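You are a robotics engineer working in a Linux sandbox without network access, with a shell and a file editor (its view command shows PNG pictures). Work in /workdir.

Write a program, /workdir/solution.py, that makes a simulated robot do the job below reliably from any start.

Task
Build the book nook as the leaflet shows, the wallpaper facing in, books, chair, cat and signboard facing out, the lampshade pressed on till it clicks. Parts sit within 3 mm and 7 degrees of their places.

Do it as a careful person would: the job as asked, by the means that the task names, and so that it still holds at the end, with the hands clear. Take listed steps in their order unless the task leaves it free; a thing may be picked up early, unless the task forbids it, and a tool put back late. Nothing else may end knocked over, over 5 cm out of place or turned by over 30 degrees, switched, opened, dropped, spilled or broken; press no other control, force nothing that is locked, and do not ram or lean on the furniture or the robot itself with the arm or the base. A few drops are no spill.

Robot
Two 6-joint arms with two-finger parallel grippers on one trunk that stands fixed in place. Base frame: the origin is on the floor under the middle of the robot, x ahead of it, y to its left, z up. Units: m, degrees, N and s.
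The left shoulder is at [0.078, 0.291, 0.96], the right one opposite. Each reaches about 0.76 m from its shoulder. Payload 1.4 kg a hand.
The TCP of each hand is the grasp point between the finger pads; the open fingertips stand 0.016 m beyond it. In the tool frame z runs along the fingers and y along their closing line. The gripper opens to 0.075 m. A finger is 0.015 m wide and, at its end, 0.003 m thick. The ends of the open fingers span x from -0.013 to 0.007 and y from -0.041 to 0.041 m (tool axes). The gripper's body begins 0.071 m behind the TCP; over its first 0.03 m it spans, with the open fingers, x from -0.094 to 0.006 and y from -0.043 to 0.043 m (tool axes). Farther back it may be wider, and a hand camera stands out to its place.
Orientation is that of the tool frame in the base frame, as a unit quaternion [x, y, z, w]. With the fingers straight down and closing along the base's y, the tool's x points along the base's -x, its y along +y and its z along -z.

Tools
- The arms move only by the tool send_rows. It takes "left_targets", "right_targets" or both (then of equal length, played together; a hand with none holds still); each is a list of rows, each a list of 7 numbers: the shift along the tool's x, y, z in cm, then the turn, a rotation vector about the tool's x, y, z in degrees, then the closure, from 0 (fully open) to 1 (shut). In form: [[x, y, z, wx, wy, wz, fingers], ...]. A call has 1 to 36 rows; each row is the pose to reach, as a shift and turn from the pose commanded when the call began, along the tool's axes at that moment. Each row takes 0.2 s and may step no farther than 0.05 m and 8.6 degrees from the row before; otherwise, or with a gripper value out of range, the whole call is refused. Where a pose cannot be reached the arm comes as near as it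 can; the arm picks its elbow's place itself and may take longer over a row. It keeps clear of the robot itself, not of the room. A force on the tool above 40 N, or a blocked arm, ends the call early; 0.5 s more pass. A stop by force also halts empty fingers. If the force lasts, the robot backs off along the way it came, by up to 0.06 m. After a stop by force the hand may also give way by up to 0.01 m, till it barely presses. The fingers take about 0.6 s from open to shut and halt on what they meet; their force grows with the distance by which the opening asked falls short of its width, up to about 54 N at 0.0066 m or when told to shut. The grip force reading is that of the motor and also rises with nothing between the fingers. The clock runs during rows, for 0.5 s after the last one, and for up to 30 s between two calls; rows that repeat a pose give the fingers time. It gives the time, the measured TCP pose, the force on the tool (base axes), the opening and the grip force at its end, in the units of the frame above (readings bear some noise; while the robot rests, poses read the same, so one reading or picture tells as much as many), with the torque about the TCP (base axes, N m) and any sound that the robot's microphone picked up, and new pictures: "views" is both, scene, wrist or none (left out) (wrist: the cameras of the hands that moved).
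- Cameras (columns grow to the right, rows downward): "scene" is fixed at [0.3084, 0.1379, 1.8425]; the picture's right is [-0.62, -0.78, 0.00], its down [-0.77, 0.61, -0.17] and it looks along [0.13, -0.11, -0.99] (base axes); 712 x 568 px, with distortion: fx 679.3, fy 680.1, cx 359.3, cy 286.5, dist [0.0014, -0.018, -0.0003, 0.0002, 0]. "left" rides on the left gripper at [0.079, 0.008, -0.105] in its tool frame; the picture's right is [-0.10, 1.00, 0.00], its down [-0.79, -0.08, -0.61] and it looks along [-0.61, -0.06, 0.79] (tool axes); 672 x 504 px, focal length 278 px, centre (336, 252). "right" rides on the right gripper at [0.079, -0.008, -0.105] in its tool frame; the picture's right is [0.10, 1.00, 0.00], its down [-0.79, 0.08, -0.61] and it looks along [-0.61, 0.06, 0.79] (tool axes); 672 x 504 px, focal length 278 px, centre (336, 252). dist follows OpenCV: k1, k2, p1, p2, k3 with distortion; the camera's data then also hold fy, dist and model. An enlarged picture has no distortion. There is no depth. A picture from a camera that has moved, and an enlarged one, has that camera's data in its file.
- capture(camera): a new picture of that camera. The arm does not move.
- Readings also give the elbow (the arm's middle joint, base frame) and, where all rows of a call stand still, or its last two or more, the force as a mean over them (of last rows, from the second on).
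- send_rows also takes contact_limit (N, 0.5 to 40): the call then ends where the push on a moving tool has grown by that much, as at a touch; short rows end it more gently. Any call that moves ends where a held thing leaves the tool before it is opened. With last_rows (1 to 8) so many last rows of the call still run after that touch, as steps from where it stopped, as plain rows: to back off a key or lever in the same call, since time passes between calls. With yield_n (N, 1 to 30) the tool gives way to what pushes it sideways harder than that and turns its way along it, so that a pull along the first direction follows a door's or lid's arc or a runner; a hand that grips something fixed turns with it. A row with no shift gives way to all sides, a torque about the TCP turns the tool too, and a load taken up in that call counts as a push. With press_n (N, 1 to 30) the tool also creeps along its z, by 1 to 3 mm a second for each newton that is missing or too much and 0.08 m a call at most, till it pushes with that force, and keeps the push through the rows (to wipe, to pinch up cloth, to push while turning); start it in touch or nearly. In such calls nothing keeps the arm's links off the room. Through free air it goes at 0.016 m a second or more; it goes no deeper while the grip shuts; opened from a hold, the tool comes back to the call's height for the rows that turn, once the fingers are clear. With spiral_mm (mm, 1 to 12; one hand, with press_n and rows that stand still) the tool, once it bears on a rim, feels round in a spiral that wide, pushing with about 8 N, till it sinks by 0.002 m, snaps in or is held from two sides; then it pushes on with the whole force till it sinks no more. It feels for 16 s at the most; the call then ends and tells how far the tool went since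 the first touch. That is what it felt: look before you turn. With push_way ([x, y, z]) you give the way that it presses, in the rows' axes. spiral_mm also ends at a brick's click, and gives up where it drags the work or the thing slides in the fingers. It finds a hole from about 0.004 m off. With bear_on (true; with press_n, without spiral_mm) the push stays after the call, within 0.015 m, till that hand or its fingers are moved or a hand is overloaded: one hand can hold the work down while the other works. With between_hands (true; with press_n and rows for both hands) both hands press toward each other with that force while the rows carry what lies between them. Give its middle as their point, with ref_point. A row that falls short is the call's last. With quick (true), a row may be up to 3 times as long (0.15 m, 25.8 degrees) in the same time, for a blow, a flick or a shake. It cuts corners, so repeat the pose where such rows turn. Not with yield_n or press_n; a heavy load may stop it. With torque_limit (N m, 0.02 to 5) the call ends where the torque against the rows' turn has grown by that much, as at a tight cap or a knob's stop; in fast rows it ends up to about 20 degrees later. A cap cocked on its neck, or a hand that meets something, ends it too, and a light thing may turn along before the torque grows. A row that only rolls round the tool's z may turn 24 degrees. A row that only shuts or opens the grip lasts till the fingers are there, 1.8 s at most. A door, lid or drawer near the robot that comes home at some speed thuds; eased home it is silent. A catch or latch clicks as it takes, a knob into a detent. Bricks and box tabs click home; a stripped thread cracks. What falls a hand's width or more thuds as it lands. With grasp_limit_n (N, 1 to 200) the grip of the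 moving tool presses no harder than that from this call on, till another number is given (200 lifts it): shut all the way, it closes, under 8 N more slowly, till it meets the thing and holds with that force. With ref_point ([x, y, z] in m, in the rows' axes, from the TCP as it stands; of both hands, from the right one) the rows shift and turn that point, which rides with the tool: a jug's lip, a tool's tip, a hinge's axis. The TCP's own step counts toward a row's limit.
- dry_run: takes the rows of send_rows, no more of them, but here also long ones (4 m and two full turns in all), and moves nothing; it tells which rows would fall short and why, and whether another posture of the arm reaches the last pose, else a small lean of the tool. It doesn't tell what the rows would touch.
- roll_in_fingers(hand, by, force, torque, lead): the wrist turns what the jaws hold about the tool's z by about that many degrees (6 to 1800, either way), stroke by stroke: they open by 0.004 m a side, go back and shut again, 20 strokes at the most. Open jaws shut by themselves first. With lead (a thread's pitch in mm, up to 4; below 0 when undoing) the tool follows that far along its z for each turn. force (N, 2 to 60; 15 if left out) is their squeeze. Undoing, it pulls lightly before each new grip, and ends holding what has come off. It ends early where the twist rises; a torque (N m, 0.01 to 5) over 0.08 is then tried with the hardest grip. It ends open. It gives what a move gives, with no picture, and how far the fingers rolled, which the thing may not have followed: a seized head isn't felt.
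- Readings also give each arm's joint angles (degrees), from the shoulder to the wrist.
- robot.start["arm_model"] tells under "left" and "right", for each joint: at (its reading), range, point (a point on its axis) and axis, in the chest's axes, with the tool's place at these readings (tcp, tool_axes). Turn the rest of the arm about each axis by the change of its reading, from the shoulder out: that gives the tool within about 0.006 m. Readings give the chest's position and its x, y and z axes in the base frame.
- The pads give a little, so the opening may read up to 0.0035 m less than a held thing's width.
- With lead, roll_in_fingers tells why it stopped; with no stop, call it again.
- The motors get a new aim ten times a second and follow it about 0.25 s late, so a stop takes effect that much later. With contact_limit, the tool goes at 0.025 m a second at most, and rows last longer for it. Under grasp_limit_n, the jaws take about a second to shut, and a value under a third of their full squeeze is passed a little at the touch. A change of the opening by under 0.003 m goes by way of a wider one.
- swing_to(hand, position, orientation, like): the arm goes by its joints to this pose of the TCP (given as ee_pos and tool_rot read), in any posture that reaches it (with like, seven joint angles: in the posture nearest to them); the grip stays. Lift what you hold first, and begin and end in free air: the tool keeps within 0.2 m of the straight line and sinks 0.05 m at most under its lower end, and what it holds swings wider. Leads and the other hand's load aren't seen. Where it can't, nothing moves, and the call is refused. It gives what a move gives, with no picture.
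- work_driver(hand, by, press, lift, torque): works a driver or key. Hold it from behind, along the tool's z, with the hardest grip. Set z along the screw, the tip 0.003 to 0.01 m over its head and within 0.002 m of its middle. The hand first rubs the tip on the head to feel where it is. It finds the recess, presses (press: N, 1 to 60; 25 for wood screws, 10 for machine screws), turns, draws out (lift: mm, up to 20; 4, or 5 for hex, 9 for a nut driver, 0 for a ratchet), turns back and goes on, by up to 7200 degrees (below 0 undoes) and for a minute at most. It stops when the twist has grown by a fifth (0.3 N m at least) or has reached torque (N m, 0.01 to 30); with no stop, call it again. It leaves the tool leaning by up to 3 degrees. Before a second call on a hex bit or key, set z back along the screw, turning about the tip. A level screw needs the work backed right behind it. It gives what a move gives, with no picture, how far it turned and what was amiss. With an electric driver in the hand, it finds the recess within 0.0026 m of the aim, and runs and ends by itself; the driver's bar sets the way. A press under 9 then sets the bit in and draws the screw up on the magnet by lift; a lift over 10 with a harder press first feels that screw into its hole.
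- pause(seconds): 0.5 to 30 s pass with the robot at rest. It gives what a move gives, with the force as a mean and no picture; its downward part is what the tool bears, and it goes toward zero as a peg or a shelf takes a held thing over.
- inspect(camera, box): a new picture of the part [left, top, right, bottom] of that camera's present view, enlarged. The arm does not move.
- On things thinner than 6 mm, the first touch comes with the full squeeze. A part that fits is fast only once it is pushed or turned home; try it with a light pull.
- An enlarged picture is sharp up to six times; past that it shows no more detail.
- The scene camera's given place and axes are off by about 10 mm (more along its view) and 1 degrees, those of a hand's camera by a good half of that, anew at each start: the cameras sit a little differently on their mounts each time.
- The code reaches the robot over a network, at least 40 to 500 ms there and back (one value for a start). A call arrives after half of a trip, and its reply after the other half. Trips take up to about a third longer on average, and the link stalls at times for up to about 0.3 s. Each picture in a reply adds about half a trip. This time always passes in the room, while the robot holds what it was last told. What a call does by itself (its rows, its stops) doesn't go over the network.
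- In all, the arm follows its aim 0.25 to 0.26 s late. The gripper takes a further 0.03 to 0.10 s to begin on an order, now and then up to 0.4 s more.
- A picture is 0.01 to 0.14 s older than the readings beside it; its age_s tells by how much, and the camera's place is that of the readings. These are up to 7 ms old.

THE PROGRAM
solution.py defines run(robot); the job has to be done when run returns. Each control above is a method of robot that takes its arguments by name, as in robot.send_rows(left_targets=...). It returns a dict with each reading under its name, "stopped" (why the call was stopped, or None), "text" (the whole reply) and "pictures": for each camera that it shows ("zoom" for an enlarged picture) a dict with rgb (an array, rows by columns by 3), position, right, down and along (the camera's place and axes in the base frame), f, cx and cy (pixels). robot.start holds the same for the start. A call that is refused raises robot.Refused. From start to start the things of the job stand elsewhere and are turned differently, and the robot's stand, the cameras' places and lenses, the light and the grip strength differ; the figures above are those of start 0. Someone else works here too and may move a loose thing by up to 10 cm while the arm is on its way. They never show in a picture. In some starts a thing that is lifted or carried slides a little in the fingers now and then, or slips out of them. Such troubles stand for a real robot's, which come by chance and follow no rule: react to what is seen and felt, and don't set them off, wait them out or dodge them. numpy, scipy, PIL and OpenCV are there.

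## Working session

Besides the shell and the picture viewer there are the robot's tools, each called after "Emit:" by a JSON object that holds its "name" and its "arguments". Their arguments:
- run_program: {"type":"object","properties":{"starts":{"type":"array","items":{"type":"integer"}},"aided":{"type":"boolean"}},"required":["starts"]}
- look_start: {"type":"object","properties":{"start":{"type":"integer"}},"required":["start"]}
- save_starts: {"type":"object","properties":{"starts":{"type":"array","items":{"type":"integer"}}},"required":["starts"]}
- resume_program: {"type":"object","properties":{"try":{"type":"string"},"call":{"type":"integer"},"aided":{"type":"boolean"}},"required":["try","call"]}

Start 0 reads:
clock: 0.0
left_ee_pos: [0.289, 0.1673, 1.0231]
left_tool_rot: [0.0, 1.0, -0.005, 0.002]
left_force: [-0.6, -0.4, -0.3]
left_wrist_torque: [0.0, 0.03, -0.03]
left_finger_gap: 0.0752
left_gripper_force: 0.0
left_joint angles: [25.7, 7.2, 0.0, 87.1, 85.3, 89.6, 25.7]
left_elbow: [0.1103, 0.2787, 1.2206]
right_ee_pos: [0.2829, -0.4351, 0.9897]
right_tool_rot: [0.001, 1.0, -0.006, 0.001]
right_force: [-0.4, 0.5, -0.1]
right_wrist_torque: [0.01, 0.0, 0.01]
right_finger_gap: 0.0746
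right_gripper_force: 0.1
right_joint angles: [-26.5, 5.5, 0.0, 96.5, 77.5, 90.6, -26.5]
right_elbow: [0.0989, -0.3199, 1.226]
chest position: [-0.0, -0.0, 0.96]
chest axes: [[1.0, 0.0, 0.0], [0.0, 1.0, 0.0], [0.0, 0.0, 1.0]]
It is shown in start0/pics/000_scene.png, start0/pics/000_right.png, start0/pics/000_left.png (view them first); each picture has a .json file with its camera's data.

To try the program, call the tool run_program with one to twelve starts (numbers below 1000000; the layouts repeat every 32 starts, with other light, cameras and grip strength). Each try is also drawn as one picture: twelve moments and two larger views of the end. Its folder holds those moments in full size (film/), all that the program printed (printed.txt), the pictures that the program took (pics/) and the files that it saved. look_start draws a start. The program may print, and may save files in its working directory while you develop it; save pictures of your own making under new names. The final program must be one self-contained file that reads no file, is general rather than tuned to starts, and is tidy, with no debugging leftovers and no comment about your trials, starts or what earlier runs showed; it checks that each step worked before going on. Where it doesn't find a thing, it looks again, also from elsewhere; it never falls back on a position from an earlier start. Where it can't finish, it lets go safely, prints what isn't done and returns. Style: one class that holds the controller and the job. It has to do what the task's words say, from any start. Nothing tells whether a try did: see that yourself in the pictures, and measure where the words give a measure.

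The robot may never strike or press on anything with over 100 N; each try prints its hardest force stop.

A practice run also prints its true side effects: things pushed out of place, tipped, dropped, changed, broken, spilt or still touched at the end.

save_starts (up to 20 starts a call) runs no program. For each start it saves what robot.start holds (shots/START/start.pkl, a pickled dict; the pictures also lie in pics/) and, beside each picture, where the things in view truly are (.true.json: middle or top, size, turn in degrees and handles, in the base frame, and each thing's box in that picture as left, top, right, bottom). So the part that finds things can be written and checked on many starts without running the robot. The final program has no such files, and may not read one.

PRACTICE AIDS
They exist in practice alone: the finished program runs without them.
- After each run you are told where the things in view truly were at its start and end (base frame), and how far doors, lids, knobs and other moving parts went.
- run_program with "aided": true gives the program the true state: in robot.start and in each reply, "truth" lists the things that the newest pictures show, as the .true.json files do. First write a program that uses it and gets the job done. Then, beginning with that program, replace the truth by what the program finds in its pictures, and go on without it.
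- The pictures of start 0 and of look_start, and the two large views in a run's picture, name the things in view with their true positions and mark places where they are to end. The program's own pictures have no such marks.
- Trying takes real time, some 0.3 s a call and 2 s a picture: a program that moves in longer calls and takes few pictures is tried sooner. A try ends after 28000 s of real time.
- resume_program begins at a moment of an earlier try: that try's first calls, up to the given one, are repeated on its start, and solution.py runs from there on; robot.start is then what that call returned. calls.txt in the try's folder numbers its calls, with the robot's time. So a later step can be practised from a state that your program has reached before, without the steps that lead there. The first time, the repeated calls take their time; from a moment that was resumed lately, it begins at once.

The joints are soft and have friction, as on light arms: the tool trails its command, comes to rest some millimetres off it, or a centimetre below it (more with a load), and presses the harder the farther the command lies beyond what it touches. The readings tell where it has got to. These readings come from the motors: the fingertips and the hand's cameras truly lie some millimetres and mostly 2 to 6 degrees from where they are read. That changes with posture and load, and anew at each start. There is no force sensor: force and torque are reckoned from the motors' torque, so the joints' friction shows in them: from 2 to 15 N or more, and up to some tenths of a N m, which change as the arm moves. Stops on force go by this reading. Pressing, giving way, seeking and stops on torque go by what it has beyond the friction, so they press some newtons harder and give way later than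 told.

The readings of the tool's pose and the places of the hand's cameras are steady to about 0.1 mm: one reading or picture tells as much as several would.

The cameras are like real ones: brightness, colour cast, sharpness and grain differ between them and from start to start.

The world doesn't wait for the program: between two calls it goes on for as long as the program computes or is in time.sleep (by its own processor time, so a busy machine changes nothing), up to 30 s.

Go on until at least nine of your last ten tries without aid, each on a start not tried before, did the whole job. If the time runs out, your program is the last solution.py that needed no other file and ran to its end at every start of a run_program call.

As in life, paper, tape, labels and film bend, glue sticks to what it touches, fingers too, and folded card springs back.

```bash
cd /workdir; ls -laR . | head -50; cat start0/pics/*.json; nproc; free -g; python3 -V
```

```text
.:
total 16
drwxr-xr-x  4 agent agent 4096 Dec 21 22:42 .
drwxr-xr-x 22 root  root  4096 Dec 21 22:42 ..
drwxr-xr-x  2 agent agent 4096 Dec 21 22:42 pics
drwxr-xr-x  3 agent agent 4096 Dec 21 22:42 start0

./pics:
total 8
drwxr-xr-x 2 agent agent 4096 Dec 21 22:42 .
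drwxr-xr-x 4 agent agent 4096 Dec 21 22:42 ..

./start0:
total 12
drwxr-xr-x 3 agent agent 4096 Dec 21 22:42 .
drwxr-xr-x 4 agent agent 4096 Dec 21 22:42 ..
drwxr-xr-x 2 agent agent 4096 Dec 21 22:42 pics

./start0/pics:
total 1416
drwxr-xr-x 2 agent agent   4096 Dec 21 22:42 .
drwxr-xr-x 3 agent agent   4096 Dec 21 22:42 ..
-rw-r--r-- 1 agent agent    198 Jan  1  1970 000_left.json
-rw-r--r-- 1 agent agent 415359 Jan  1  1970 000_left.png
-rw-r--r-- 1 agent agent    199 Jan  1  1970 000_right.json
-rw-r--r-- 1 agent agent 437153 Jan  1  1970 000_right.png
-rw-r--r-- 1 agent agent    275 Jan  1  1970 000_scene.json
-rw-r--r-- 1 agent agent 570043 Jan  1  1970 000_scene.png
{"position": [0.2096, 0.1751, 1.1283], "right": [0.0982, 0.9952, -0.0088], "down": [0.785, -0.072, 0.6153], "along": [0.6117, -0.0673, -0.7883], "f": 277.7, "cx": 336.0, "cy": 252.0, "age_s": 0.027}{"position": [0.2035, -0.4401, 1.0958], "right": [-0.0949, 0.9954, -0.0112], "down": [0.7859, 0.0818, 0.6129], "along": [0.611, 0.0493, -0.7901], "f": 277.7, "cx": 336.0, "cy": 252.0, "age_s": 0.041}{"position": [0.3084, 0.1379, 1.8425], "right": [-0.621, -0.7838, 0.0], "down": [-0.7723, 0.6118, -0.1711], "along": [0.1342, -0.1063, -0.9852], "f": 679.3, "cx": 359.3, "cy": 286.5, "fy": 680.1, "dist": [0.0014, -0.018, -0.0003, 0.0002, 0], "model": "radial", "age_s": 0.04}2
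               total        used        free      shared  buff/cache   available
Mem:               3           0           3           0           0           3
Swap:              0           0           0
Python 3.13.15
```

View /workdir/start0/pics/000_scene.png

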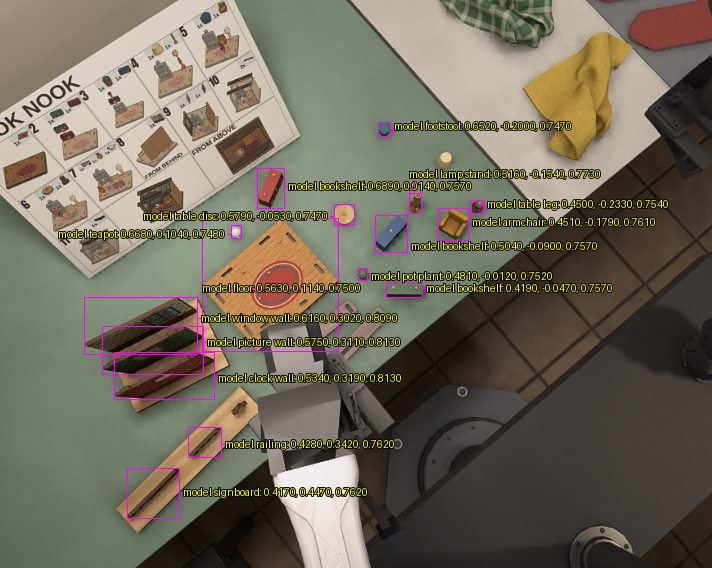

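View /workdir/start0/pics/000_right.png

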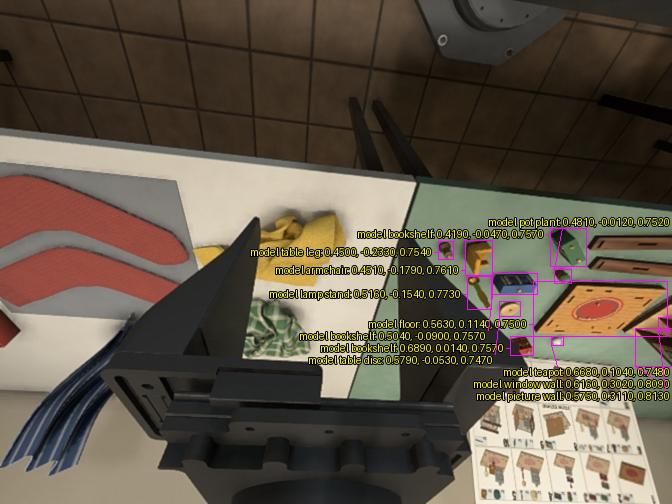

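View /workdir/start0/pics/000_left.png

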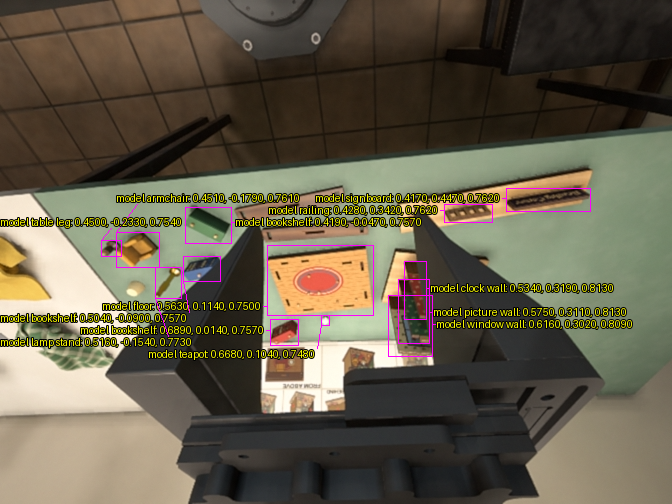

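Emit:
{"name": "save_starts", "arguments": {"starts": [0,1,2,3,4,5,6,7,8,9,10,11]}}

```text
shots/0: start.pkl, pics/000_scene.true.json, pics/000_right.true.json, pics/000_left.true.json
shots/1: start.pkl, pics/000_scene.true.json, pics/000_right.true.json, pics/000_left.true.json
shots/2: start.pkl, pics/000_scene.true.json, pics/000_right.true.json, pics/000_left.true.json
shots/3: start.pkl, pics/000_scene.true.json, pics/000_right.true.json, pics/000_left.true.json
shots/4: start.pkl, pics/000_scene.true.json, pics/000_right.true.json, pics/000_left.true.json
shots/5: start.pkl, pics/000_scene.true.json, pics/000_right.true.json, pics/000_left.true.json
shots/6: start.pkl, pics/000_scene.true.json, pics/000_right.true.json, pics/000_left.true.json
shots/7: start.pkl, pics/000_scene.true.json, pics/000_right.true.json, pics/000_left.true.json
shots/8: start.pkl, pics/000_scene.true.json, pics/000_right.true.json, pics/000_left.true.json
shots/9: start.pkl, pics/000_scene.true.json, pics/000_right.true.json, pics/000_left.true.json
shots/10: start.pkl, pics/000_scene.true.json, pics/000_right.true.json, pics/000_left.true.json
shots/11: start.pkl, pics/000_scene.true.json, pics/000_right.true.json, pics/000_left.true.json
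```

Emit:
{"name": "look_start", "arguments": {"start": 1}}

```text
clock: 0.0
left_ee_pos: [0.2656, 0.0643, 0.985]
left_tool_rot: [0.003, 1.0, -0.003, 0.003]
left_force: [-0.6, -0.4, -0.1]
left_wrist_torque: [-0.02, -0.02, -0.01]
left_finger_gap: 0.0752
left_gripper_force: 0.1
left_joint angles: [43.4, 15.3, 0.0, 86.0, 78.3, 90.0, 43.1]
left_elbow: [0.1227, 0.2393, 1.2147]
right_ee_pos: [0.2476, -0.4802, 1.0147]
right_tool_rot: [0.002, 1.0, -0.007, -0.001]
right_force: [0.2, 0.1, -0.3]
right_wrist_torque: [-0.02, 0.03, 0.01]
right_finger_gap: 0.0751
right_gripper_force: 0.1
right_joint angles: [-37.5, 4.8, 0.0, 91.7, 83.1, 90.7, -37.3]
right_elbow: [0.0916, -0.3289, 1.2234]
chest position: [0.0002, -0.0001, 0.96]
chest axes: [[1.0, 0.0, 0.0], [0.0, 1.0, 0.0], [0.0, 0.0, 1.0]]
pictures: runs/002_start1/pics/000_scene.png, runs/002_start1/pics/000_right.png, runs/002_start1/pics/000_left.png
```

```bash
cd /workdir; ls -R shots/0 runs; cat shots/0/pics/000_scene.true.json; echo; python3 -c "
import pickle
d=pickle.load(open('shots/0/start.pkl','rb'))
for k,v in d.items():
    if k=='pictures':
        for c,p in v.items(): print(c,{a:(b if a!='rgb' else b.shape) for a,b in p.items()})
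    else: print(k,repr(v))
"; pip list 2>/dev/null
```

```text
runs:
002_start1

runs/002_start1:
pics

runs/002_start1/pics:
000_left.json
000_left.png
000_right.json
000_right.png
000_scene.json
000_scene.png

shots/0:
pics
start.pkl

shots/0/pics:
000_left.json
000_left.png
000_left.true.json
000_right.json
000_right.png
000_right.true.json
000_scene.json
000_scene.png
000_scene.true.json
{"time_s": 0.0, "things": [{"name": "model floor", "centre": [0.563, 0.114, 0.75], "size": [0.17, 0.14, 0.02], "yaw": -87.0, "tilt": 0, "foot_top_z": [0.74, 0.759], "box": [202, 218, 338, 351]}, {"name": "model bookshelf", "centre": [0.689, 0.014, 0.757], "size": [0.056, 0.02, 0.034], "yaw": -61.0, "tilt": 0, "foot_top_z": [0.74, 0.774], "box": [257, 168, 284, 208]}, {"name": "model bookshelf", "centre": [0.419, -0.047, 0.757], "size": [0.056, 0.02, 0.034], "yaw": 50.0, "tilt": 0, "foot_top_z": [0.74, 0.774], "box": [386, 282, 422, 297]}, {"name": "model bookshelf", "centre": [0.504, -0.09, 0.757], "size": [0.056, 0.02, 0.034], "yaw": -81.0, "tilt": 0, "foot_top_z": [0.74, 0.774], "box": [375, 215, 407, 252]}, {"name": "model armchair", "centre": [0.451, -0.179, 0.761], "size": [0.038, 0.032, 0.042], "yaw": -162.0, "tilt": 0, "foot_top_z": [0.74, 0.782], "box": [438, 208, 468, 240]}, {"name": "model pot plant", "centre": [0.481, -0.012, 0.752], "size": [0.018, 0.018, 0.024], "yaw": -46.0, "tilt": 0, "foot_top_z": [0.74, 0.764], "box": [358, 268, 367, 280]}, {"name": "model lamp stand", "centre": [0.516, -0.154, 0.773], "size": [0.02, 0.02, 0.066], "yaw": 97.0, "tilt": 0, "foot_top_z": [0.74, 0.806], "box": [409, 193, 421, 213]}, {"name": "model footstool", "centre": [0.652, -0.2, 0.747], "size": [0.021, 0.021, 0.015], "yaw": 1.0, "tilt": 0, "foot_top_z": [0.74, 0.755], "box": [378,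 122, 390, 136]}, {"name": "model table leg", "centre": [0.45, -0.233, 0.754], "size": [0.02, 0.02, 0.028], "yaw": 36.0, "tilt": 0, "foot_top_z": [0.74, 0.768], "box": [471, 200, 483, 213]}, {"name": "model table disc", "centre": [0.579, -0.053, 0.747], "size": [0.034, 0.034, 0.013], "yaw": -41.0, "tilt": 0, "foot_top_z": [0.74, 0.753], "box": [334, 204, 354, 225]}, {"name": "model teapot", "centre": [0.668, 0.104, 0.748], "size": [0.017, 0.017, 0.016], "yaw": 168.0, "tilt": 0, "foot_top_z": [0.74, 0.756], "box": [231, 225, 241, 238]}, {"name": "model window wall", "centre": [0.616, 0.302, 0.809], "size": [0.144, 0.005, 0.129], "yaw": -102.0, "tilt": 0, "foot_top_z": [0.745, 0.874], "box": [84, 297, 197, 354]}, {"name": "model picture wall", "centre": [0.575, 0.311, 0.813], "size": [0.125, 0.005, 0.137], "yaw": -102.0, "tilt": 0, "foot_top_z": [0.745, 0.882], "box": [102, 326, 203, 374]}, {"name": "model clock wall", "centre": [0.534, 0.319, 0.813], "size": [0.125, 0.005, 0.137], "yaw": -102.0, "tilt": 0, "foot_top_z": [0.745, 0.882], "box": [114, 352, 214, 399]}, {"name": "model signboard", "centre": [0.417, 0.447, 0.762], "size": [0.096, 0.005, 0.035], "yaw": -84.0, "tilt": 0, "foot_top_z": [0.745, 0.78], "box": [127, 468, 179, 518]}, {"name": "model railing", "centre": [0.428, 0.342, 0.762], "size": [0.056, 0.005, 0.035], "yaw": -84.0, "tilt": 0, "foot_top_z": [0.745, 0.78], "box": [188, 427, 221, 457]}]}
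stopped None
text 'clock: 0.0\nleft_ee_pos: [0.289, 0.1673, 1.0231]\nleft_tool_rot: [0.0, 1.0, -0.005, 0.002]\nleft_force: [-0.6, -0.4, -0.3]\nleft_wrist_torque: [0.0, 0.03, -0.03]\nleft_finger_gap: 0.0752\nleft_gripper_force: 0.0\nleft_joint angles: [25.7, 7.2, 0.0, 87.1, 85.3, 89.6, 25.7]\nleft_elbow: [0.1103, 0.2787, 1.2206]\nright_ee_pos: [0.2829, -0.4351, 0.9897]\nright_tool_rot: [0.001, 1.0, -0.006, 0.001]\nright_force: [-0.4, 0.5, -0.1]\nright_wrist_torque: [0.01, 0.0, 0.01]\nright_finger_gap: 0.0746\nright_gripper_force: 0.1\nright_joint angles: [-26.5, 5.5, 0.0, 96.5, 77.5, 90.6, -26.5]\nright_elbow: [0.0989, -0.3199, 1.226]\nchest position: [-0.0, -0.0, 0.96]\nchest axes: [[1.0, 0.0, 0.0], [0.0, 1.0, 0.0], [0.0, 0.0, 1.0]]'
clock 0.0
left_ee_pos [0.289, 0.1673, 1.0231]
left_tool_rot [0.0, 1.0, -0.005, 0.002]
left_force [-0.6, -0.4, -0.3]
left_wrist_torque [0.0, 0.03, -0.03]
left_finger_gap 0.0752
left_gripper_force 0.0
left_joint angles [25.7, 7.2, 0.0, 87.1, 85.3, 89.6, 25.7]
left_elbow [0.1103, 0.2787, 1.2206]
right_ee_pos [0.2829, -0.4351, 0.9897]
right_tool_rot [0.001, 1.0, -0.006, 0.001]
right_force [-0.4, 0.5, -0.1]
right_wrist_torque [0.01, 0.0, 0.01]
right_finger_gap 0.0746
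right_gripper_force 0.1
right_joint angles [-26.5, 5.5, 0.0, 96.5, 77.5, 90.6, -26.5]
right_elbow [0.0989, -0.3199, 1.226]
chest position [-0.0, -0.0, 0.96]
chest axes [[1.0, 0.0, 0.0], [0.0, 1.0, 0.0], [0.0, 0.0, 1.0]]
scene {'position': array([0.3084, 0.1379, 1.8425]), 'right': array([-0.621 , -0.7838,  0.    ]), 'down': array([-0.7723,  0.6118, -0.1711]), 'along': array([ 0.1342, -0.1063, -0.9852]), 'f': 679.3, 'cx': 359.3, 'cy': 286.5, 'fy': 680.1, 'dist': array([ 0.0014, -0.018 , -0.0003,  0.0002,  0.    ]), 'model': 'radial', 'age_s': 0.04, 'rgb': (568, 712, 3)}
right {'position': array([ 0.2035, -0.4401,  1.0958]), 'right': array([-0.0949,  0.9954, -0.0112]), 'down': array([0.7859, 0.0818, 0.6129]), 'along': array([ 0.611 ,  0.0493, -0.7901]), 'f': 277.7, 'cx': 336.0, 'cy': 252.0, 'age_s': 0.041, 'rgb': (504, 672, 3)}
left {'position': array([0.2096, 0.1751, 1.1283]), 'right': array([ 0.0982,  0.9952, -0.0088]), 'down': array([ 0.785 , -0.072 ,  0.6153]), 'along': array([ 0.6117, -0.0673, -0.7883]), 'f': 277.7, 'cx': 336.0, 'cy': 252.0, 'age_s': 0.027, 'rgb': (504, 672, 3)}
arm_model {'left': {'at': [25.68, 7.19, 0.0, 87.07, 85.35, 89.55, 25.72], 'range': [[-148.0, 173.0], [-88.0, 118.0], [0.0, 0.0], [2.0, 175.0], [-88.0, 88.0], [2.0, 178.0], [-118.0, 118.0]], 'point': [[0.06, 0.3, -0.0409], [0.078, 0.2913, 0.0], [0.078, 0.2913, 0.0], [0.1078, 0.277, 0.2619], [0.332, 0.1692, 0.3035], [0.3681, 0.1519, 0.2298], [0.3326, 0.1686, 0.1942]], 'axis': [[0.0, 0.0, -1.0], [0.4333, 0.9012, 0.0], [0.0, 0.0, 0.0], [0.4333, 0.9012, 0.0], [0.4333, 0.9012, 0.0], [0.9012, -0.4333, 0.0068], [-0.0027, 0.01, 0.9999]], 'slides': [False, False, False, False, False, False, False], 'tcp': [0.2889, 0.1673, 0.0631], 'tool_axes': [[-1.0, -0.0007, -0.0027], [-0.0006, 1.0, -0.01], [0.0027, -0.01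, -0.9999]]}, 'right': {'at': [-26.55, 5.54, 0.0, 96.54, 77.53, 90.56, -26.46], 'range': [[-148.0, 173.0], [-88.0, 118.0], [0.0, 0.0], [2.0, 175.0], [-88.0, 88.0], [2.0, 178.0], [-118.0, 118.0]], 'point': [[0.06, -0.3, -0.0409], [0.0779, -0.3089, 0.0], [0.0779, -0.3089, 0.0], [0.1007, -0.3203, 0.2628], [0.3262, -0.433, 0.2702], [0.362, -0.4509, 0.1964], [0.3267, -0.4337, 0.1609]], 'axis': [[0.0, 0.0, 1.0], [0.447, 0.8946, 0.0], [0.0, 0.0, 0.0], [0.447, 0.8946, 0.0], [0.447, 0.8946, 0.0], [-0.8945, 0.4469, -0.0068], [0.0017, -0.0118, -0.9999]], 'slides': [False, False, False, False, False, False, False], 'tcp': [0.2829, -0.4351, 0.0298], 'tool_axes': [[-1.0, 0.0015, -0.0017], [0.0015, 0.9999, -0.0118], [0.0017, -0.0118, -0.9999]]}}
```

View /workdir/runs/002_start1/pics/000_scene.png

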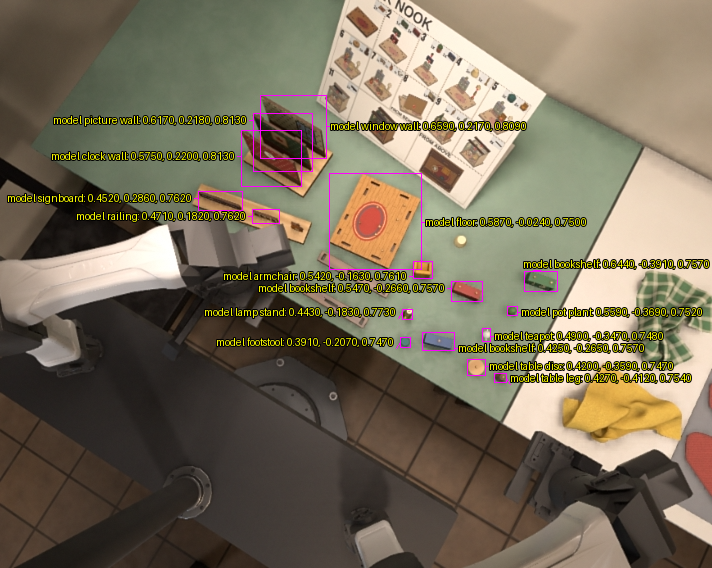

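```bash
cd /workdir; cat > solution.py <<'E'
import numpy as np, cv2
def run(robot):
    print(robot.start.get('truth'))
    def ins(name, cam, box):
        r = robot.inspect(camera=cam, box=box)
        p = r['pictures']['zoom']
        print(name, {k:(v if k!='rgb' else v.shape) for k,v in p.items()}, r['text'])
        cv2.imwrite(name+'.png', p['rgb'][:,:,::-1])
    ins('leaf','scene',[310,0,550,210])
    ins('leaf_a','scene',[315,0,435,110])
    ins('leaf_b','scene',[380,20,500,130])
    ins('leaf_c','scene',[430,70,550,180])
    ins('leaf_d','scene',[390,110,510,210])
    ins('leaf_e','scene',[315,60,435,160])
    ins('floor','scene',[315,165,435,275])
    ins('beams','scene',[300,235,420,335])
    ins('rack','scene',[225,90,345,200])
    ins('rack2','scene',[190,160,320,260])
    ins('p1','scene',[390,220,510,320])
    ins('p2','scene',[390,290,510,390])
    ins('p3','scene',[460,250,580,350])
E
```

```text
(no output)
```

Emit:
{"name": "run_program", "arguments": {"starts": [1], "aided": true}}

```text
start 1: the program ran to its end; ended at 4 s after 13 calls; force stops 0; side effects: none; picture: runs/003_start1/film.png
truly, at the start (base frame, m): model floor middle [0.587, -0.024, 0.75], turned -175.0 degrees; model bookshelf middle [0.547, -0.266, 0.757], turned 98.0 degrees; model bookshelf middle [0.644, -0.391, 0.757], turned -79.0 degrees; model bookshelf middle [0.425, -0.265, 0.757], turned 107.0 degrees; model armchair middle [0.542, -0.163, 0.761], turned 114.0 degrees; model pot plant middle [0.559, -0.369, 0.752], turned 11.0 degrees; model lamp stand middle [0.443, -0.183, 0.773], turned -131.0 degrees; model footstool middle [0.391, -0.207, 0.747], turned -74.0 degrees; model table leg middle [0.427, -0.412, 0.754], turned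 -176.0 degrees; model table disc middle [0.42, -0.359, 0.747], turned -32.0 degrees; model teapot middle [0.49, -0.347, 0.748], turned -160.0 degrees; model window wall middle [0.659, 0.217, 0.809], turned -92.0 degrees; model picture wall middle [0.617, 0.218, 0.813], turned -92.0 degrees; model clock wall middle [0.575, 0.22, 0.813], turned -92.0 degrees; model signboard middle [0.452, 0.286, 0.762], turned -80.0 degrees; model railing middle [0.471, 0.182, 0.762], turned -80.0 degrees
truly, at the end (base frame, m): model floor middle [0.587, -0.024, 0.75], turned -175.0 degrees; model bookshelf middle [0.547, -0.266, 0.757], turned 98.0 degrees; model bookshelf middle [0.644, -0.391, 0.757], turned -79.0 degrees; model bookshelf middle [0.425, -0.265, 0.757], turned 107.0 degrees; model armchair middle [0.542, -0.163, 0.761], turned 114.0 degrees; model pot plant middle [0.559, -0.369, 0.752], turned 11.0 degrees; model lamp stand middle [0.443, -0.183, 0.773], turned -131.0 degrees; model footstool middle [0.391, -0.207, 0.747], turned -74.0 degrees; model table leg middle [0.427, -0.412, 0.754], turned -176.0 degrees; model table disc middle [0.42, -0.359, 0.747], turned -32.0 degrees; model teapot middle [0.49, -0.347, 0.748], turned -160.0 degrees; model window wall middle [0.659, 0.217, 0.809], turned -92.0 degrees; model picture wall middle [0.617, 0.218, 0.813], turned -92.0 degrees; model clock wall middle [0.575, 0.22, 0.813], turned -92.0 degrees; model signboard middle [0.452, 0.286, 0.762], turned -80.0 degrees; model railing middle [0.471, 0.182, 0.762], turned -80.0 degrees
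its own
leaf_e {'position': array([ 0.2766, -0.1652,  1.8016]), 'right': array([ 0.4945, -0.8692,  0.    ]), 'down': array([-0.854 , -0.486 , -0.1856]), 'along': array([ 0.1613,  0.0918, -0.9826]), 'f': 2898.7, 'cx': 266.3, 'cy': 1292.3, 'age_s': 0.062, 'rgb': (571, 712, 3)} 5.71 times; it has an f, cx and cy of its own
floor {'position': array([ 0.2766, -0.1652,  1.8016]), 'right': array([ 0.4945, -0.8692,  0.    ]), 'down': array([-0.854 , -0.486 , -0.1856]), 'along': array([ 0.1613,  0.0918, -0.9826]), 'f': 2637.1, 'cx': 274.4, 'cy': 630.4, 'age_s': 0.049, 'rgb': (571, 712, 3)} 5.20 times; it has an f, cx and cy of its own
beams {'position': array([ 0.2766, -0.1652,  1.8016]), 'right': array([ 0.4945, -0.8692,  0.    ]), 'down': array([-0.854 , -0.486 , -0.1856]), 'along': array([ 0.1613,  0.0918, -0.9826]), 'f': 2901.1, 'cx': 351.9, 'cy': 294.0, 'age_s': 0.045, 'rgb': (571, 712, 3)} 5.72 times; it has an f, cx and cy of its own
rack {'position': array([ 0.2766, -0.1652,  1.8016]), 'right': array([ 0.4945, -0.8692,  0.    ]), 'down': array([-0.854 , -0.486 , -0.1856]), 'along': array([ 0.1613,  0.0918, -0.9826]), 'f': 2635.2, 'cx': 742.0, 'cy': 1019.2, 'age_s': 0.042, 'rgb': (571, 712, 3)} 5.19 times; it has an f, cx and cy of its own
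rack2 {'position': array([ 0.2766, -0.1652,  1.8016]), 'right': array([ 0.4945, -0.8692,  0.    ]), 'down': array([-0.854 , -0.486 , -0.1856]), 'along': array([ 0.1613,  0.0918, -0.9826]), 'f': 2779.2, 'cx': 927.3, 'cy': 703.7, 'age_s': 0.095, 'rgb': (571, 712, 3)} 5.48 times; it has an f, cx and cy of its own
p1 {'position': array([ 0.2766, -0.1652,  1.8016]), 'right': array([ 0.4945, -0.8692,  0.    ]), 'down': array([-0.854 , -0.486 , -0.1856]), 'along': array([ 0.1613,  0.0918, -0.9826]), 'f': 2898.7, 'cx': -162.1, 'cy': 379.4, 'age_s': 0.072, 'rgb': (571, 712, 3)} 5.71 times; it has an f, cx and cy of its own
p2 {'position': array([ 0.2766, -0.1652,  1.8016]), 'right': array([ 0.4945, -0.8692,  0.    ]), 'down': array([-0.854 , -0.486 , -0.1856]), 'along': array([ 0.1613,  0.0918, -0.9826]), 'f': 2901.1, 'cx': -162.8, 'cy': -20.2, 'age_s': 0.048, 'rgb': (571, 712, 3)} 5.72 times; it has an f, cx and cy of its own
p3 {'position': array([ 0.2766, -0.1652,  1.8016]), 'right': array([ 0.4945, -0.8692,  0.    ]), 'down': array([-0.854 , -0.486 , -0.1856]), 'along': array([ 0.1613,  0.0918, -0.9826]), 'f': 2898.7, 'cx': -562.2, 'cy': 208.1, 'age_s': 0.035, 'rgb': (571, 712, 3)} 5.71 times; it has an f, cx and cy of its own
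```

```bash
cd /workdir; ls -R runs/003_start1 | head -60; head -c 1500 runs/003_start1/printed.txt; cat runs/003_start1/calls.txt; which gcc g++ cc; python3 -c "import cv2,scipy,numpy,PIL;print(cv2.__version__,scipy.__version__,numpy.__version__,PIL.__version__)"; python3 -c "import matplotlib"; df -h /workdir
```

```text
runs/003_start1:
beams.png
calls.txt
film
film.png
floor.png
leaf.png
leaf_a.png
leaf_b.png
leaf_c.png
leaf_d.png
leaf_e.png
p1.png
p2.png
p3.png
pics
printed.txt
rack.png
rack2.png
solution.py

runs/003_start1/film:
00_0s.png
01_0s.png
02_0s.png
03_0s.png
04_0s.png
05_0s.png
06_4s.png
07_4s.png
08_4s.png
09_4s.png
10_4s.png
11_4s.png

runs/003_start1/pics:
000_left.json
000_left.png
000_right.json
000_right.png
000_scene.json
000_scene.png
001_zoom.json
001_zoom.png
002_zoom.json
002_zoom.png
003_zoom.json
003_zoom.png
004_zoom.json
004_zoom.png
005_zoom.json
005_zoom.png
006_zoom.json
006_zoom.png
007_zoom.json
007_zoom.png
008_zoom.json
008_zoom.png
009_zoom.json
009_zoom.png
[{'name': 'model floor', 'centre': [0.587, -0.024, 0.75], 'size': [0.17, 0.14, 0.02], 'yaw': -175.0, 'tilt': 0, 'foot_top_z': [0.74, 0.759]}, {'name': 'model bookshelf', 'centre': [0.547, -0.266, 0.757], 'size': [0.056, 0.02, 0.034], 'yaw': 98.0, 'tilt': 0, 'foot_top_z': [0.74, 0.774]}, {'name': 'model bookshelf', 'centre': [0.644, -0.391, 0.757], 'size': [0.056, 0.02, 0.034], 'yaw': -79.0, 'tilt': 0, 'foot_top_z': [0.74, 0.774]}, {'name': 'model bookshelf', 'centre': [0.425, -0.265, 0.757], 'size': [0.056, 0.02, 0.034], 'yaw': 107.0, 'tilt': 0, 'foot_top_z': [0.74, 0.774]}, {'name': 'model armchair', 'centre': [0.542, -0.163, 0.761], 'size': [0.038, 0.032, 0.042], 'yaw': 114.0, 'tilt': 0, 'foot_top_z': [0.74, 0.782]}, {'name': 'model pot plant', 'centre': [0.559, -0.369, 0.752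], 'size': [0.018, 0.018, 0.024], 'yaw': 11.0, 'tilt': 0, 'foot_top_z': [0.74, 0.764]}, {'name': 'model lamp stand', 'centre': [0.443, -0.183, 0.773], 'size': [0.02, 0.02, 0.066], 'yaw': -131.0, 'tilt': 0, 'foot_top_z': [0.74, 0.806]}, {'name': 'model footstool', 'centre': [0.391, -0.207, 0.747], 'size': [0.021, 0.021, 0.015], 'yaw': -74.0, 'tilt': 0, 'foot_top_z': [0.74, 0.755]}, {'name': 'model table leg', 'centre': [0.427, -0.412, 0.754], 'size': [0.02, 0.02, 0.028], 'yaw': -176.0, 'tilt': 0, 'foot_top_z': [0.74, 0.768]}, {'name': 'model table disc', 'centre': [0.42, -0.359, 0.747], 'size': [0.034, 0.034, 0.013], 'yaw': -32.0, 'tilt': 0, 'foot_top_z': [0.74, 0.753]}, {'name': 'model teapot', 'centre'1 0.1 s inspect
2 0.5 s inspect
3 0.8 s inspect
4 1.1 s inspect
5 1.4 s inspect
6 1.8 s inspect
7 2.1 s inspect
8 2.4 s inspect
9 2.8 s inspect
10 3.1 s inspect
11 3.4 s inspect
12 3.7 s inspect
13 4.0 s inspect
4.12.0 1.16.1 2.3.5 12.3.0
Filesystem      Size  Used Avail Use% Mounted on
/dev/vda        252G  1.4G   80G   2% /which: no gcc in (/usr/local/sbin:/usr/local/bin:/usr/sbin:/usr/bin:/sbin:/bin)
which: no g++ in (/usr/local/sbin:/usr/local/bin:/usr/sbin:/usr/bin:/sbin:/bin)
which: no cc in (/usr/local/sbin:/usr/local/bin:/usr/sbin:/usr/bin:/sbin:/bin)
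Traceback (most recent call last):
  File "<string>", line 1, in <module>
    import matplotlib
ModuleNotFoundError: No module named 'matplotlib'
```

View /workdir/runs/003_start1/leaf.png

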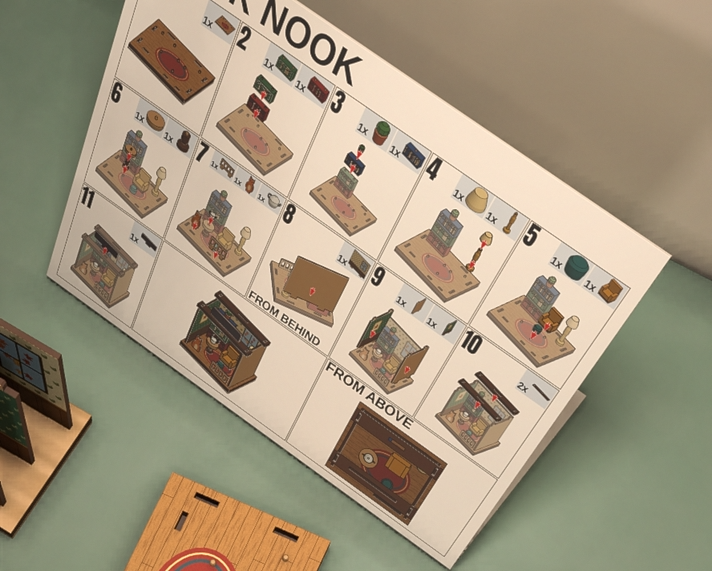

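View /workdir/runs/003_start1/film.png

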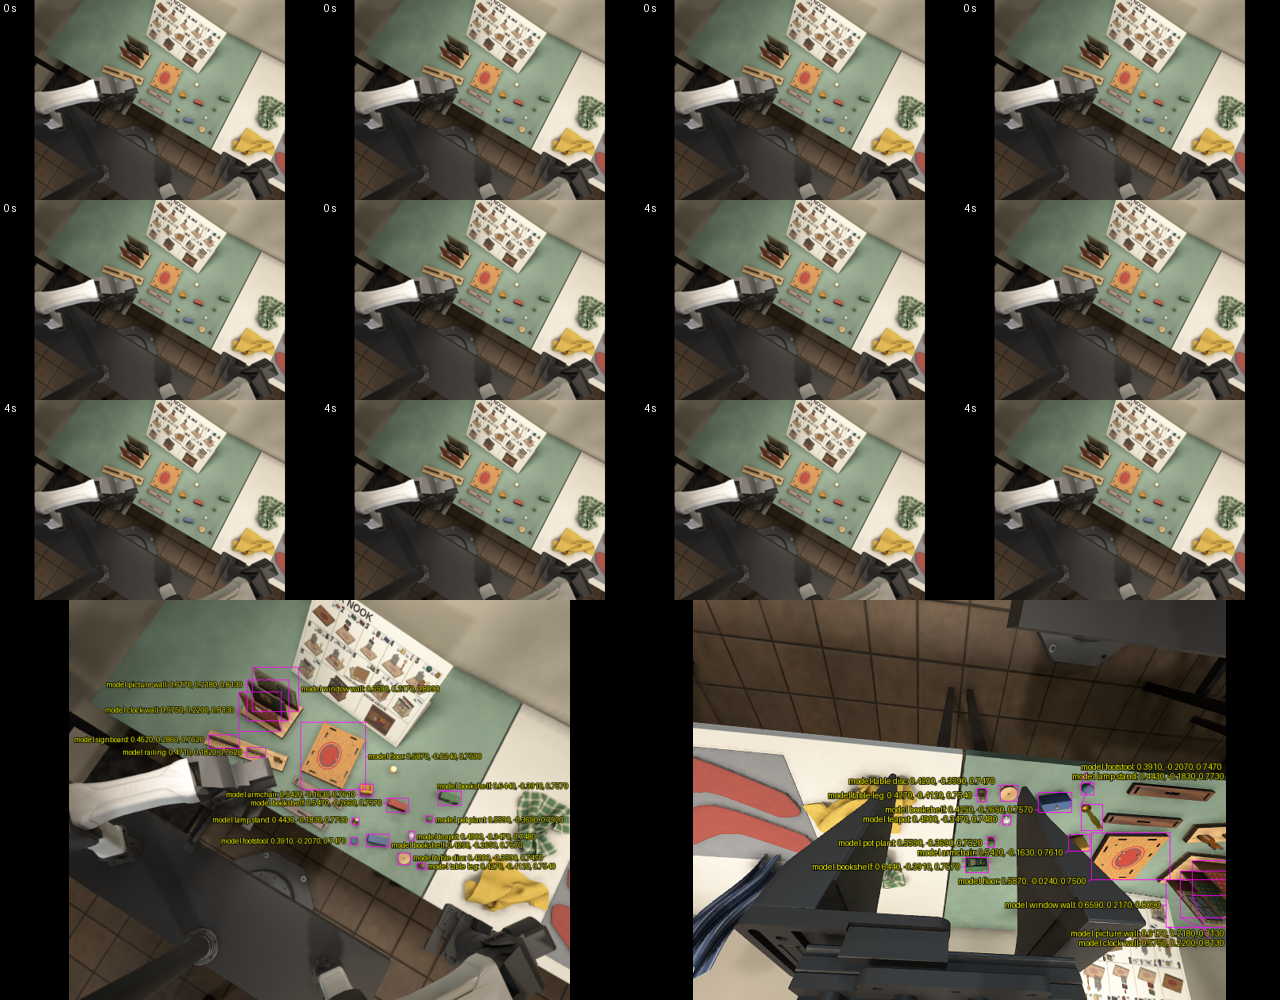

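```bash
cd /workdir; mkdir -p tmp; cat > tmp/rect.py <<'E'
import numpy as np, cv2, json
R='runs/003_start1/pics/'
def K(i):
    j=json.load(open(R+'%03d_zoom.json'%i)); return np.array([[j['f'],0,j['cx']],[0,j['f'],j['cy']],[0,0,1]])
# grid corners in pic 1
src=np.float32([[237,20],[632,285],[449,553],[56,275]])
src=np.float32([[240,21],[631,287],[449,553],[131,327]])
dst=np.float32([[400,0],[2000,0],[2000,1400],[400,1400]])
H=cv2.getPerspectiveTransform(src,dst)
out=np.zeros((1400,2000,3),np.uint8)
for i in range(1,7):
    im=cv2.imread(R+'%03d_zoom.png'%i)
    Hi=H@K(1)@np.linalg.inv(K(i))
    w=cv2.warpPerspective(im,Hi,(2000,1400),flags=cv2.INTER_CUBIC)
    m=cv2.warpPerspective(np.ones(im.shape[:2],np.uint8),Hi,(2000,1400),flags=cv2.INTER_NEAREST)
    m=cv2.erode(m,np.ones((7,7),np.uint8))
    out[m>0]=w[m>0]
cv2.imwrite('tmp/leaf.png',out)
E
python3 tmp/rect.py
```

```text
(no output)
```

View /workdir/tmp/leaf.png

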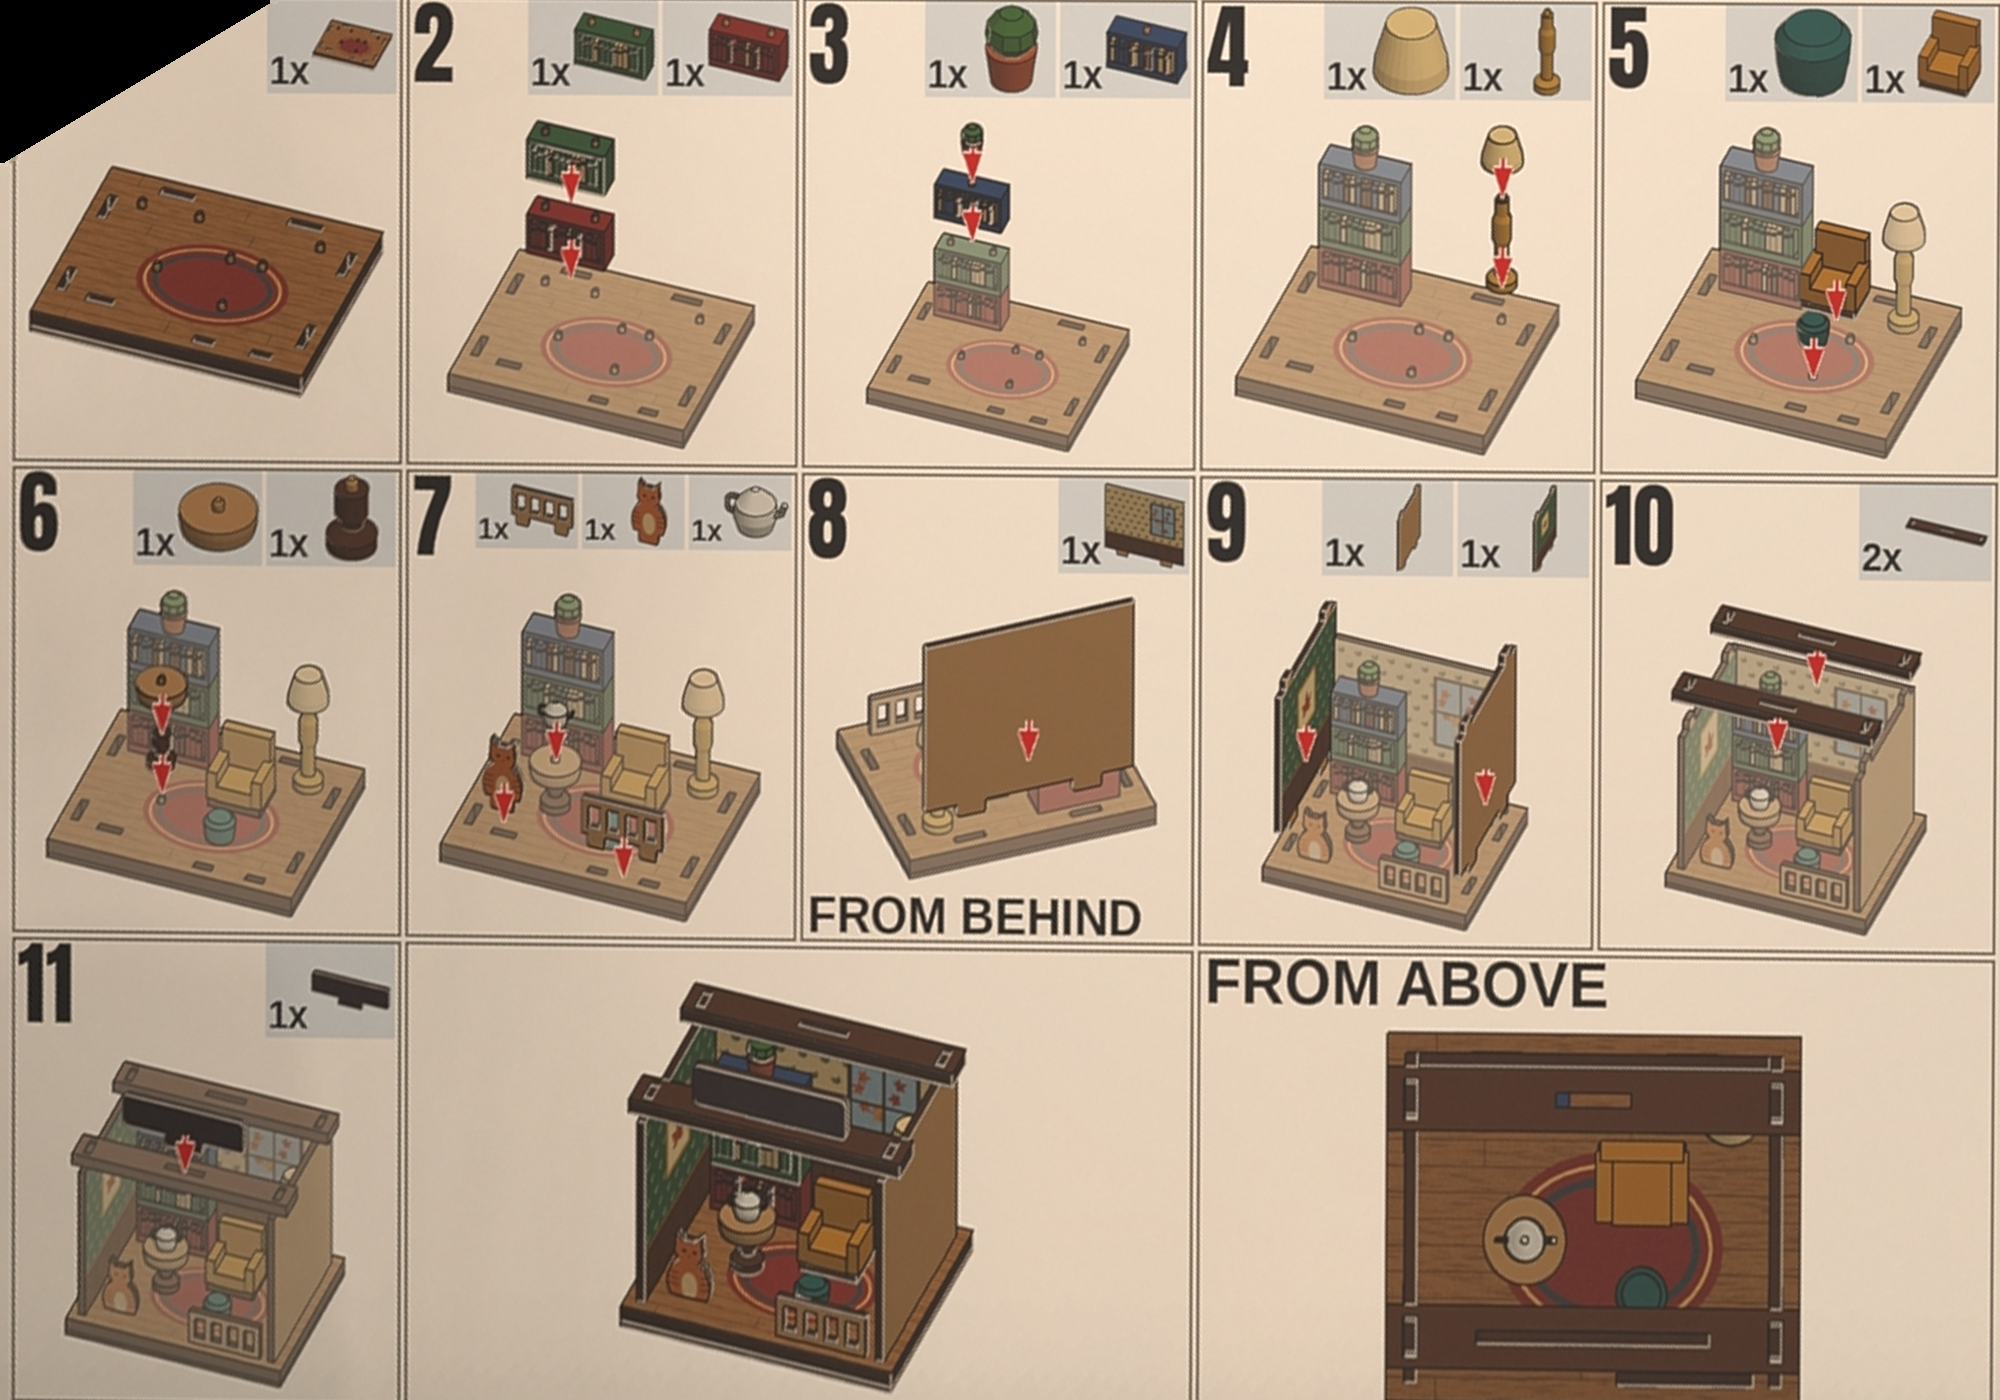

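```bash
cd /workdir; cat > tmp/m.py <<'E'
import numpy as np, cv2, pickle
ims=[]
for s in range(12):
    d=pickle.load(open(f'shots/{s}/start.pkl','rb'))
    im=d['pictures']['scene']['rgb'][:,:,::-1].copy()
    cv2.putText(im,str(s),(10,30),0,1,(0,0,255),2)
    ims.append(im)
    p=d['pictures']['scene']
    print(s,p['position'],p['along'],p['f'],p['dist'],im.shape, d['left_ee_pos'], d['right_ee_pos'], d['chest position'], d['pictures']['left']['f'])
for k in range(2):
    cv2.imwrite(f'tmp/m{k}.png',np.vstack([np.hstack(ims[6*k+3*r:6*k+3*r+3]) for r in range(2)]))
E
python3 tmp/m.py
```

```text
0 [0.3084 0.1379 1.8425] [ 0.1342 -0.1063 -0.9852] 679.3 [ 0.0014 -0.018  -0.0003  0.0002  0.    ] (568, 712, 3) [0.289, 0.1673, 1.0231] [0.2829, -0.4351, 0.9897] [-0.0, -0.0, 0.96] 277.7
1 [ 0.2766 -0.1652  1.8016] [ 0.1613  0.0918 -0.9826] 507.5 [ 0.0014 -0.018  -0.0003  0.0002  0.    ] (568, 712, 3) [0.2656, 0.0643, 0.985] [0.2476, -0.4802, 1.0147] [0.0002, -0.0001, 0.96] 277.7
2 [0.2984 0.1601 1.8305] [ 0.1518 -0.1586 -0.9756] 607.7 [ 0.0014 -0.018  -0.0003  0.0002  0.    ] (568, 712, 3) [0.3303, 0.218, 0.9963] [0.2787, -0.4349, 0.9563] [-0.0001, -0.0001, 0.96] 277.7
3 [0.2022 0.1734 1.7681] [ 0.1858 -0.162  -0.9692] 647.0 [ 0.0014 -0.018  -0.0003  0.0002  0.    ] (568, 712, 3) [0.3389, 0.204, 0.9596] [0.2862, -0.425, 0.9578] [-0.0, 0.0001, 0.9599] 277.7
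4 [0.1169 0.3386 2.1132] [ 0.2042 -0.25   -0.9465] 762.8 [ 0.0014 -0.018  -0.0003  0.0002  0.    ] (568, 712, 3) [0.3091, 0.1258, 0.9601] [0.3434, -0.498, 0.9581] [0.0, -0.0, 0.9602] 277.7
5 [ 0.1895 -0.0316  1.8013] [ 0.2801  0.0228 -0.9597] 699.6 [ 0.0014 -0.018  -0.0003  0.0002  0.    ] (568, 712, 3) [0.3143, 0.109, 0.9592] [0.2623, -0.4656, 0.9562] [0.0, 0.0001, 0.9601] 277.7
6 [0.1046 0.2592 2.1605] [ 0.2712 -0.163  -0.9486] 762.8 [ 0.0014 -0.018  -0.0003  0.0002  0.    ] (568, 712, 3) [0.3152, 0.2361, 0.9577] [0.2919, -0.4151, 0.9555] [-0.0001, -0.0, 0.96] 277.7
7 [-0.0077 -0.6688  1.9055] [ 0.3237  0.4958 -0.8059] 762.8 [ 0.0014 -0.018  -0.0003  0.0002  0.    ] (568, 712, 3) [0.2538, 0.0963, 1.0166] [0.3032, -0.1379, 1.0039] [0.0001, -0.0, 0.9598] 277.7
8 [0.1176 0.232  2.1373] [ 0.2855 -0.1951 -0.9383] 762.8 [ 0.0014 -0.018  -0.0003  0.0002  0.    ] (568, 712, 3) [0.3149, 0.2367, 1.0104] [0.2873, -0.426, 0.958] [-0.0001, -0.0001, 0.9599] 277.7
9 [0.2018 0.2722 1.7562] [ 0.1506 -0.2759 -0.9493] 580.8 [ 0.0014 -0.018  -0.0003  0.0002  0.    ] (568, 712, 3) [0.3543, 0.1759, 0.9585] [0.2746, -0.4449, 0.9932] [0.0001, 0.0001, 0.9599] 277.7
10 [0.2345 0.0751 1.77  ] [ 0.2047 -0.0671 -0.9765] 703.5 [ 0.0014 -0.018  -0.0003  0.0002  0.    ] (568, 712, 3) [0.3045, 0.1367, 0.9592] [0.2664, -0.4556, 0.9997] [0.0001, -0.0002, 0.9599] 277.7
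11 [0.336  0.4241 1.7017] [ 0.1318 -0.2677 -0.9544] 632.9 [ 0.0014 -0.018  -0.0003  0.0002  0.    ] (568, 712, 3) [0.2925, 0.2659, 0.9577] [0.3212, -0.0873, 0.9591] [0.0001, -0.0, 0.96] 277.7
```

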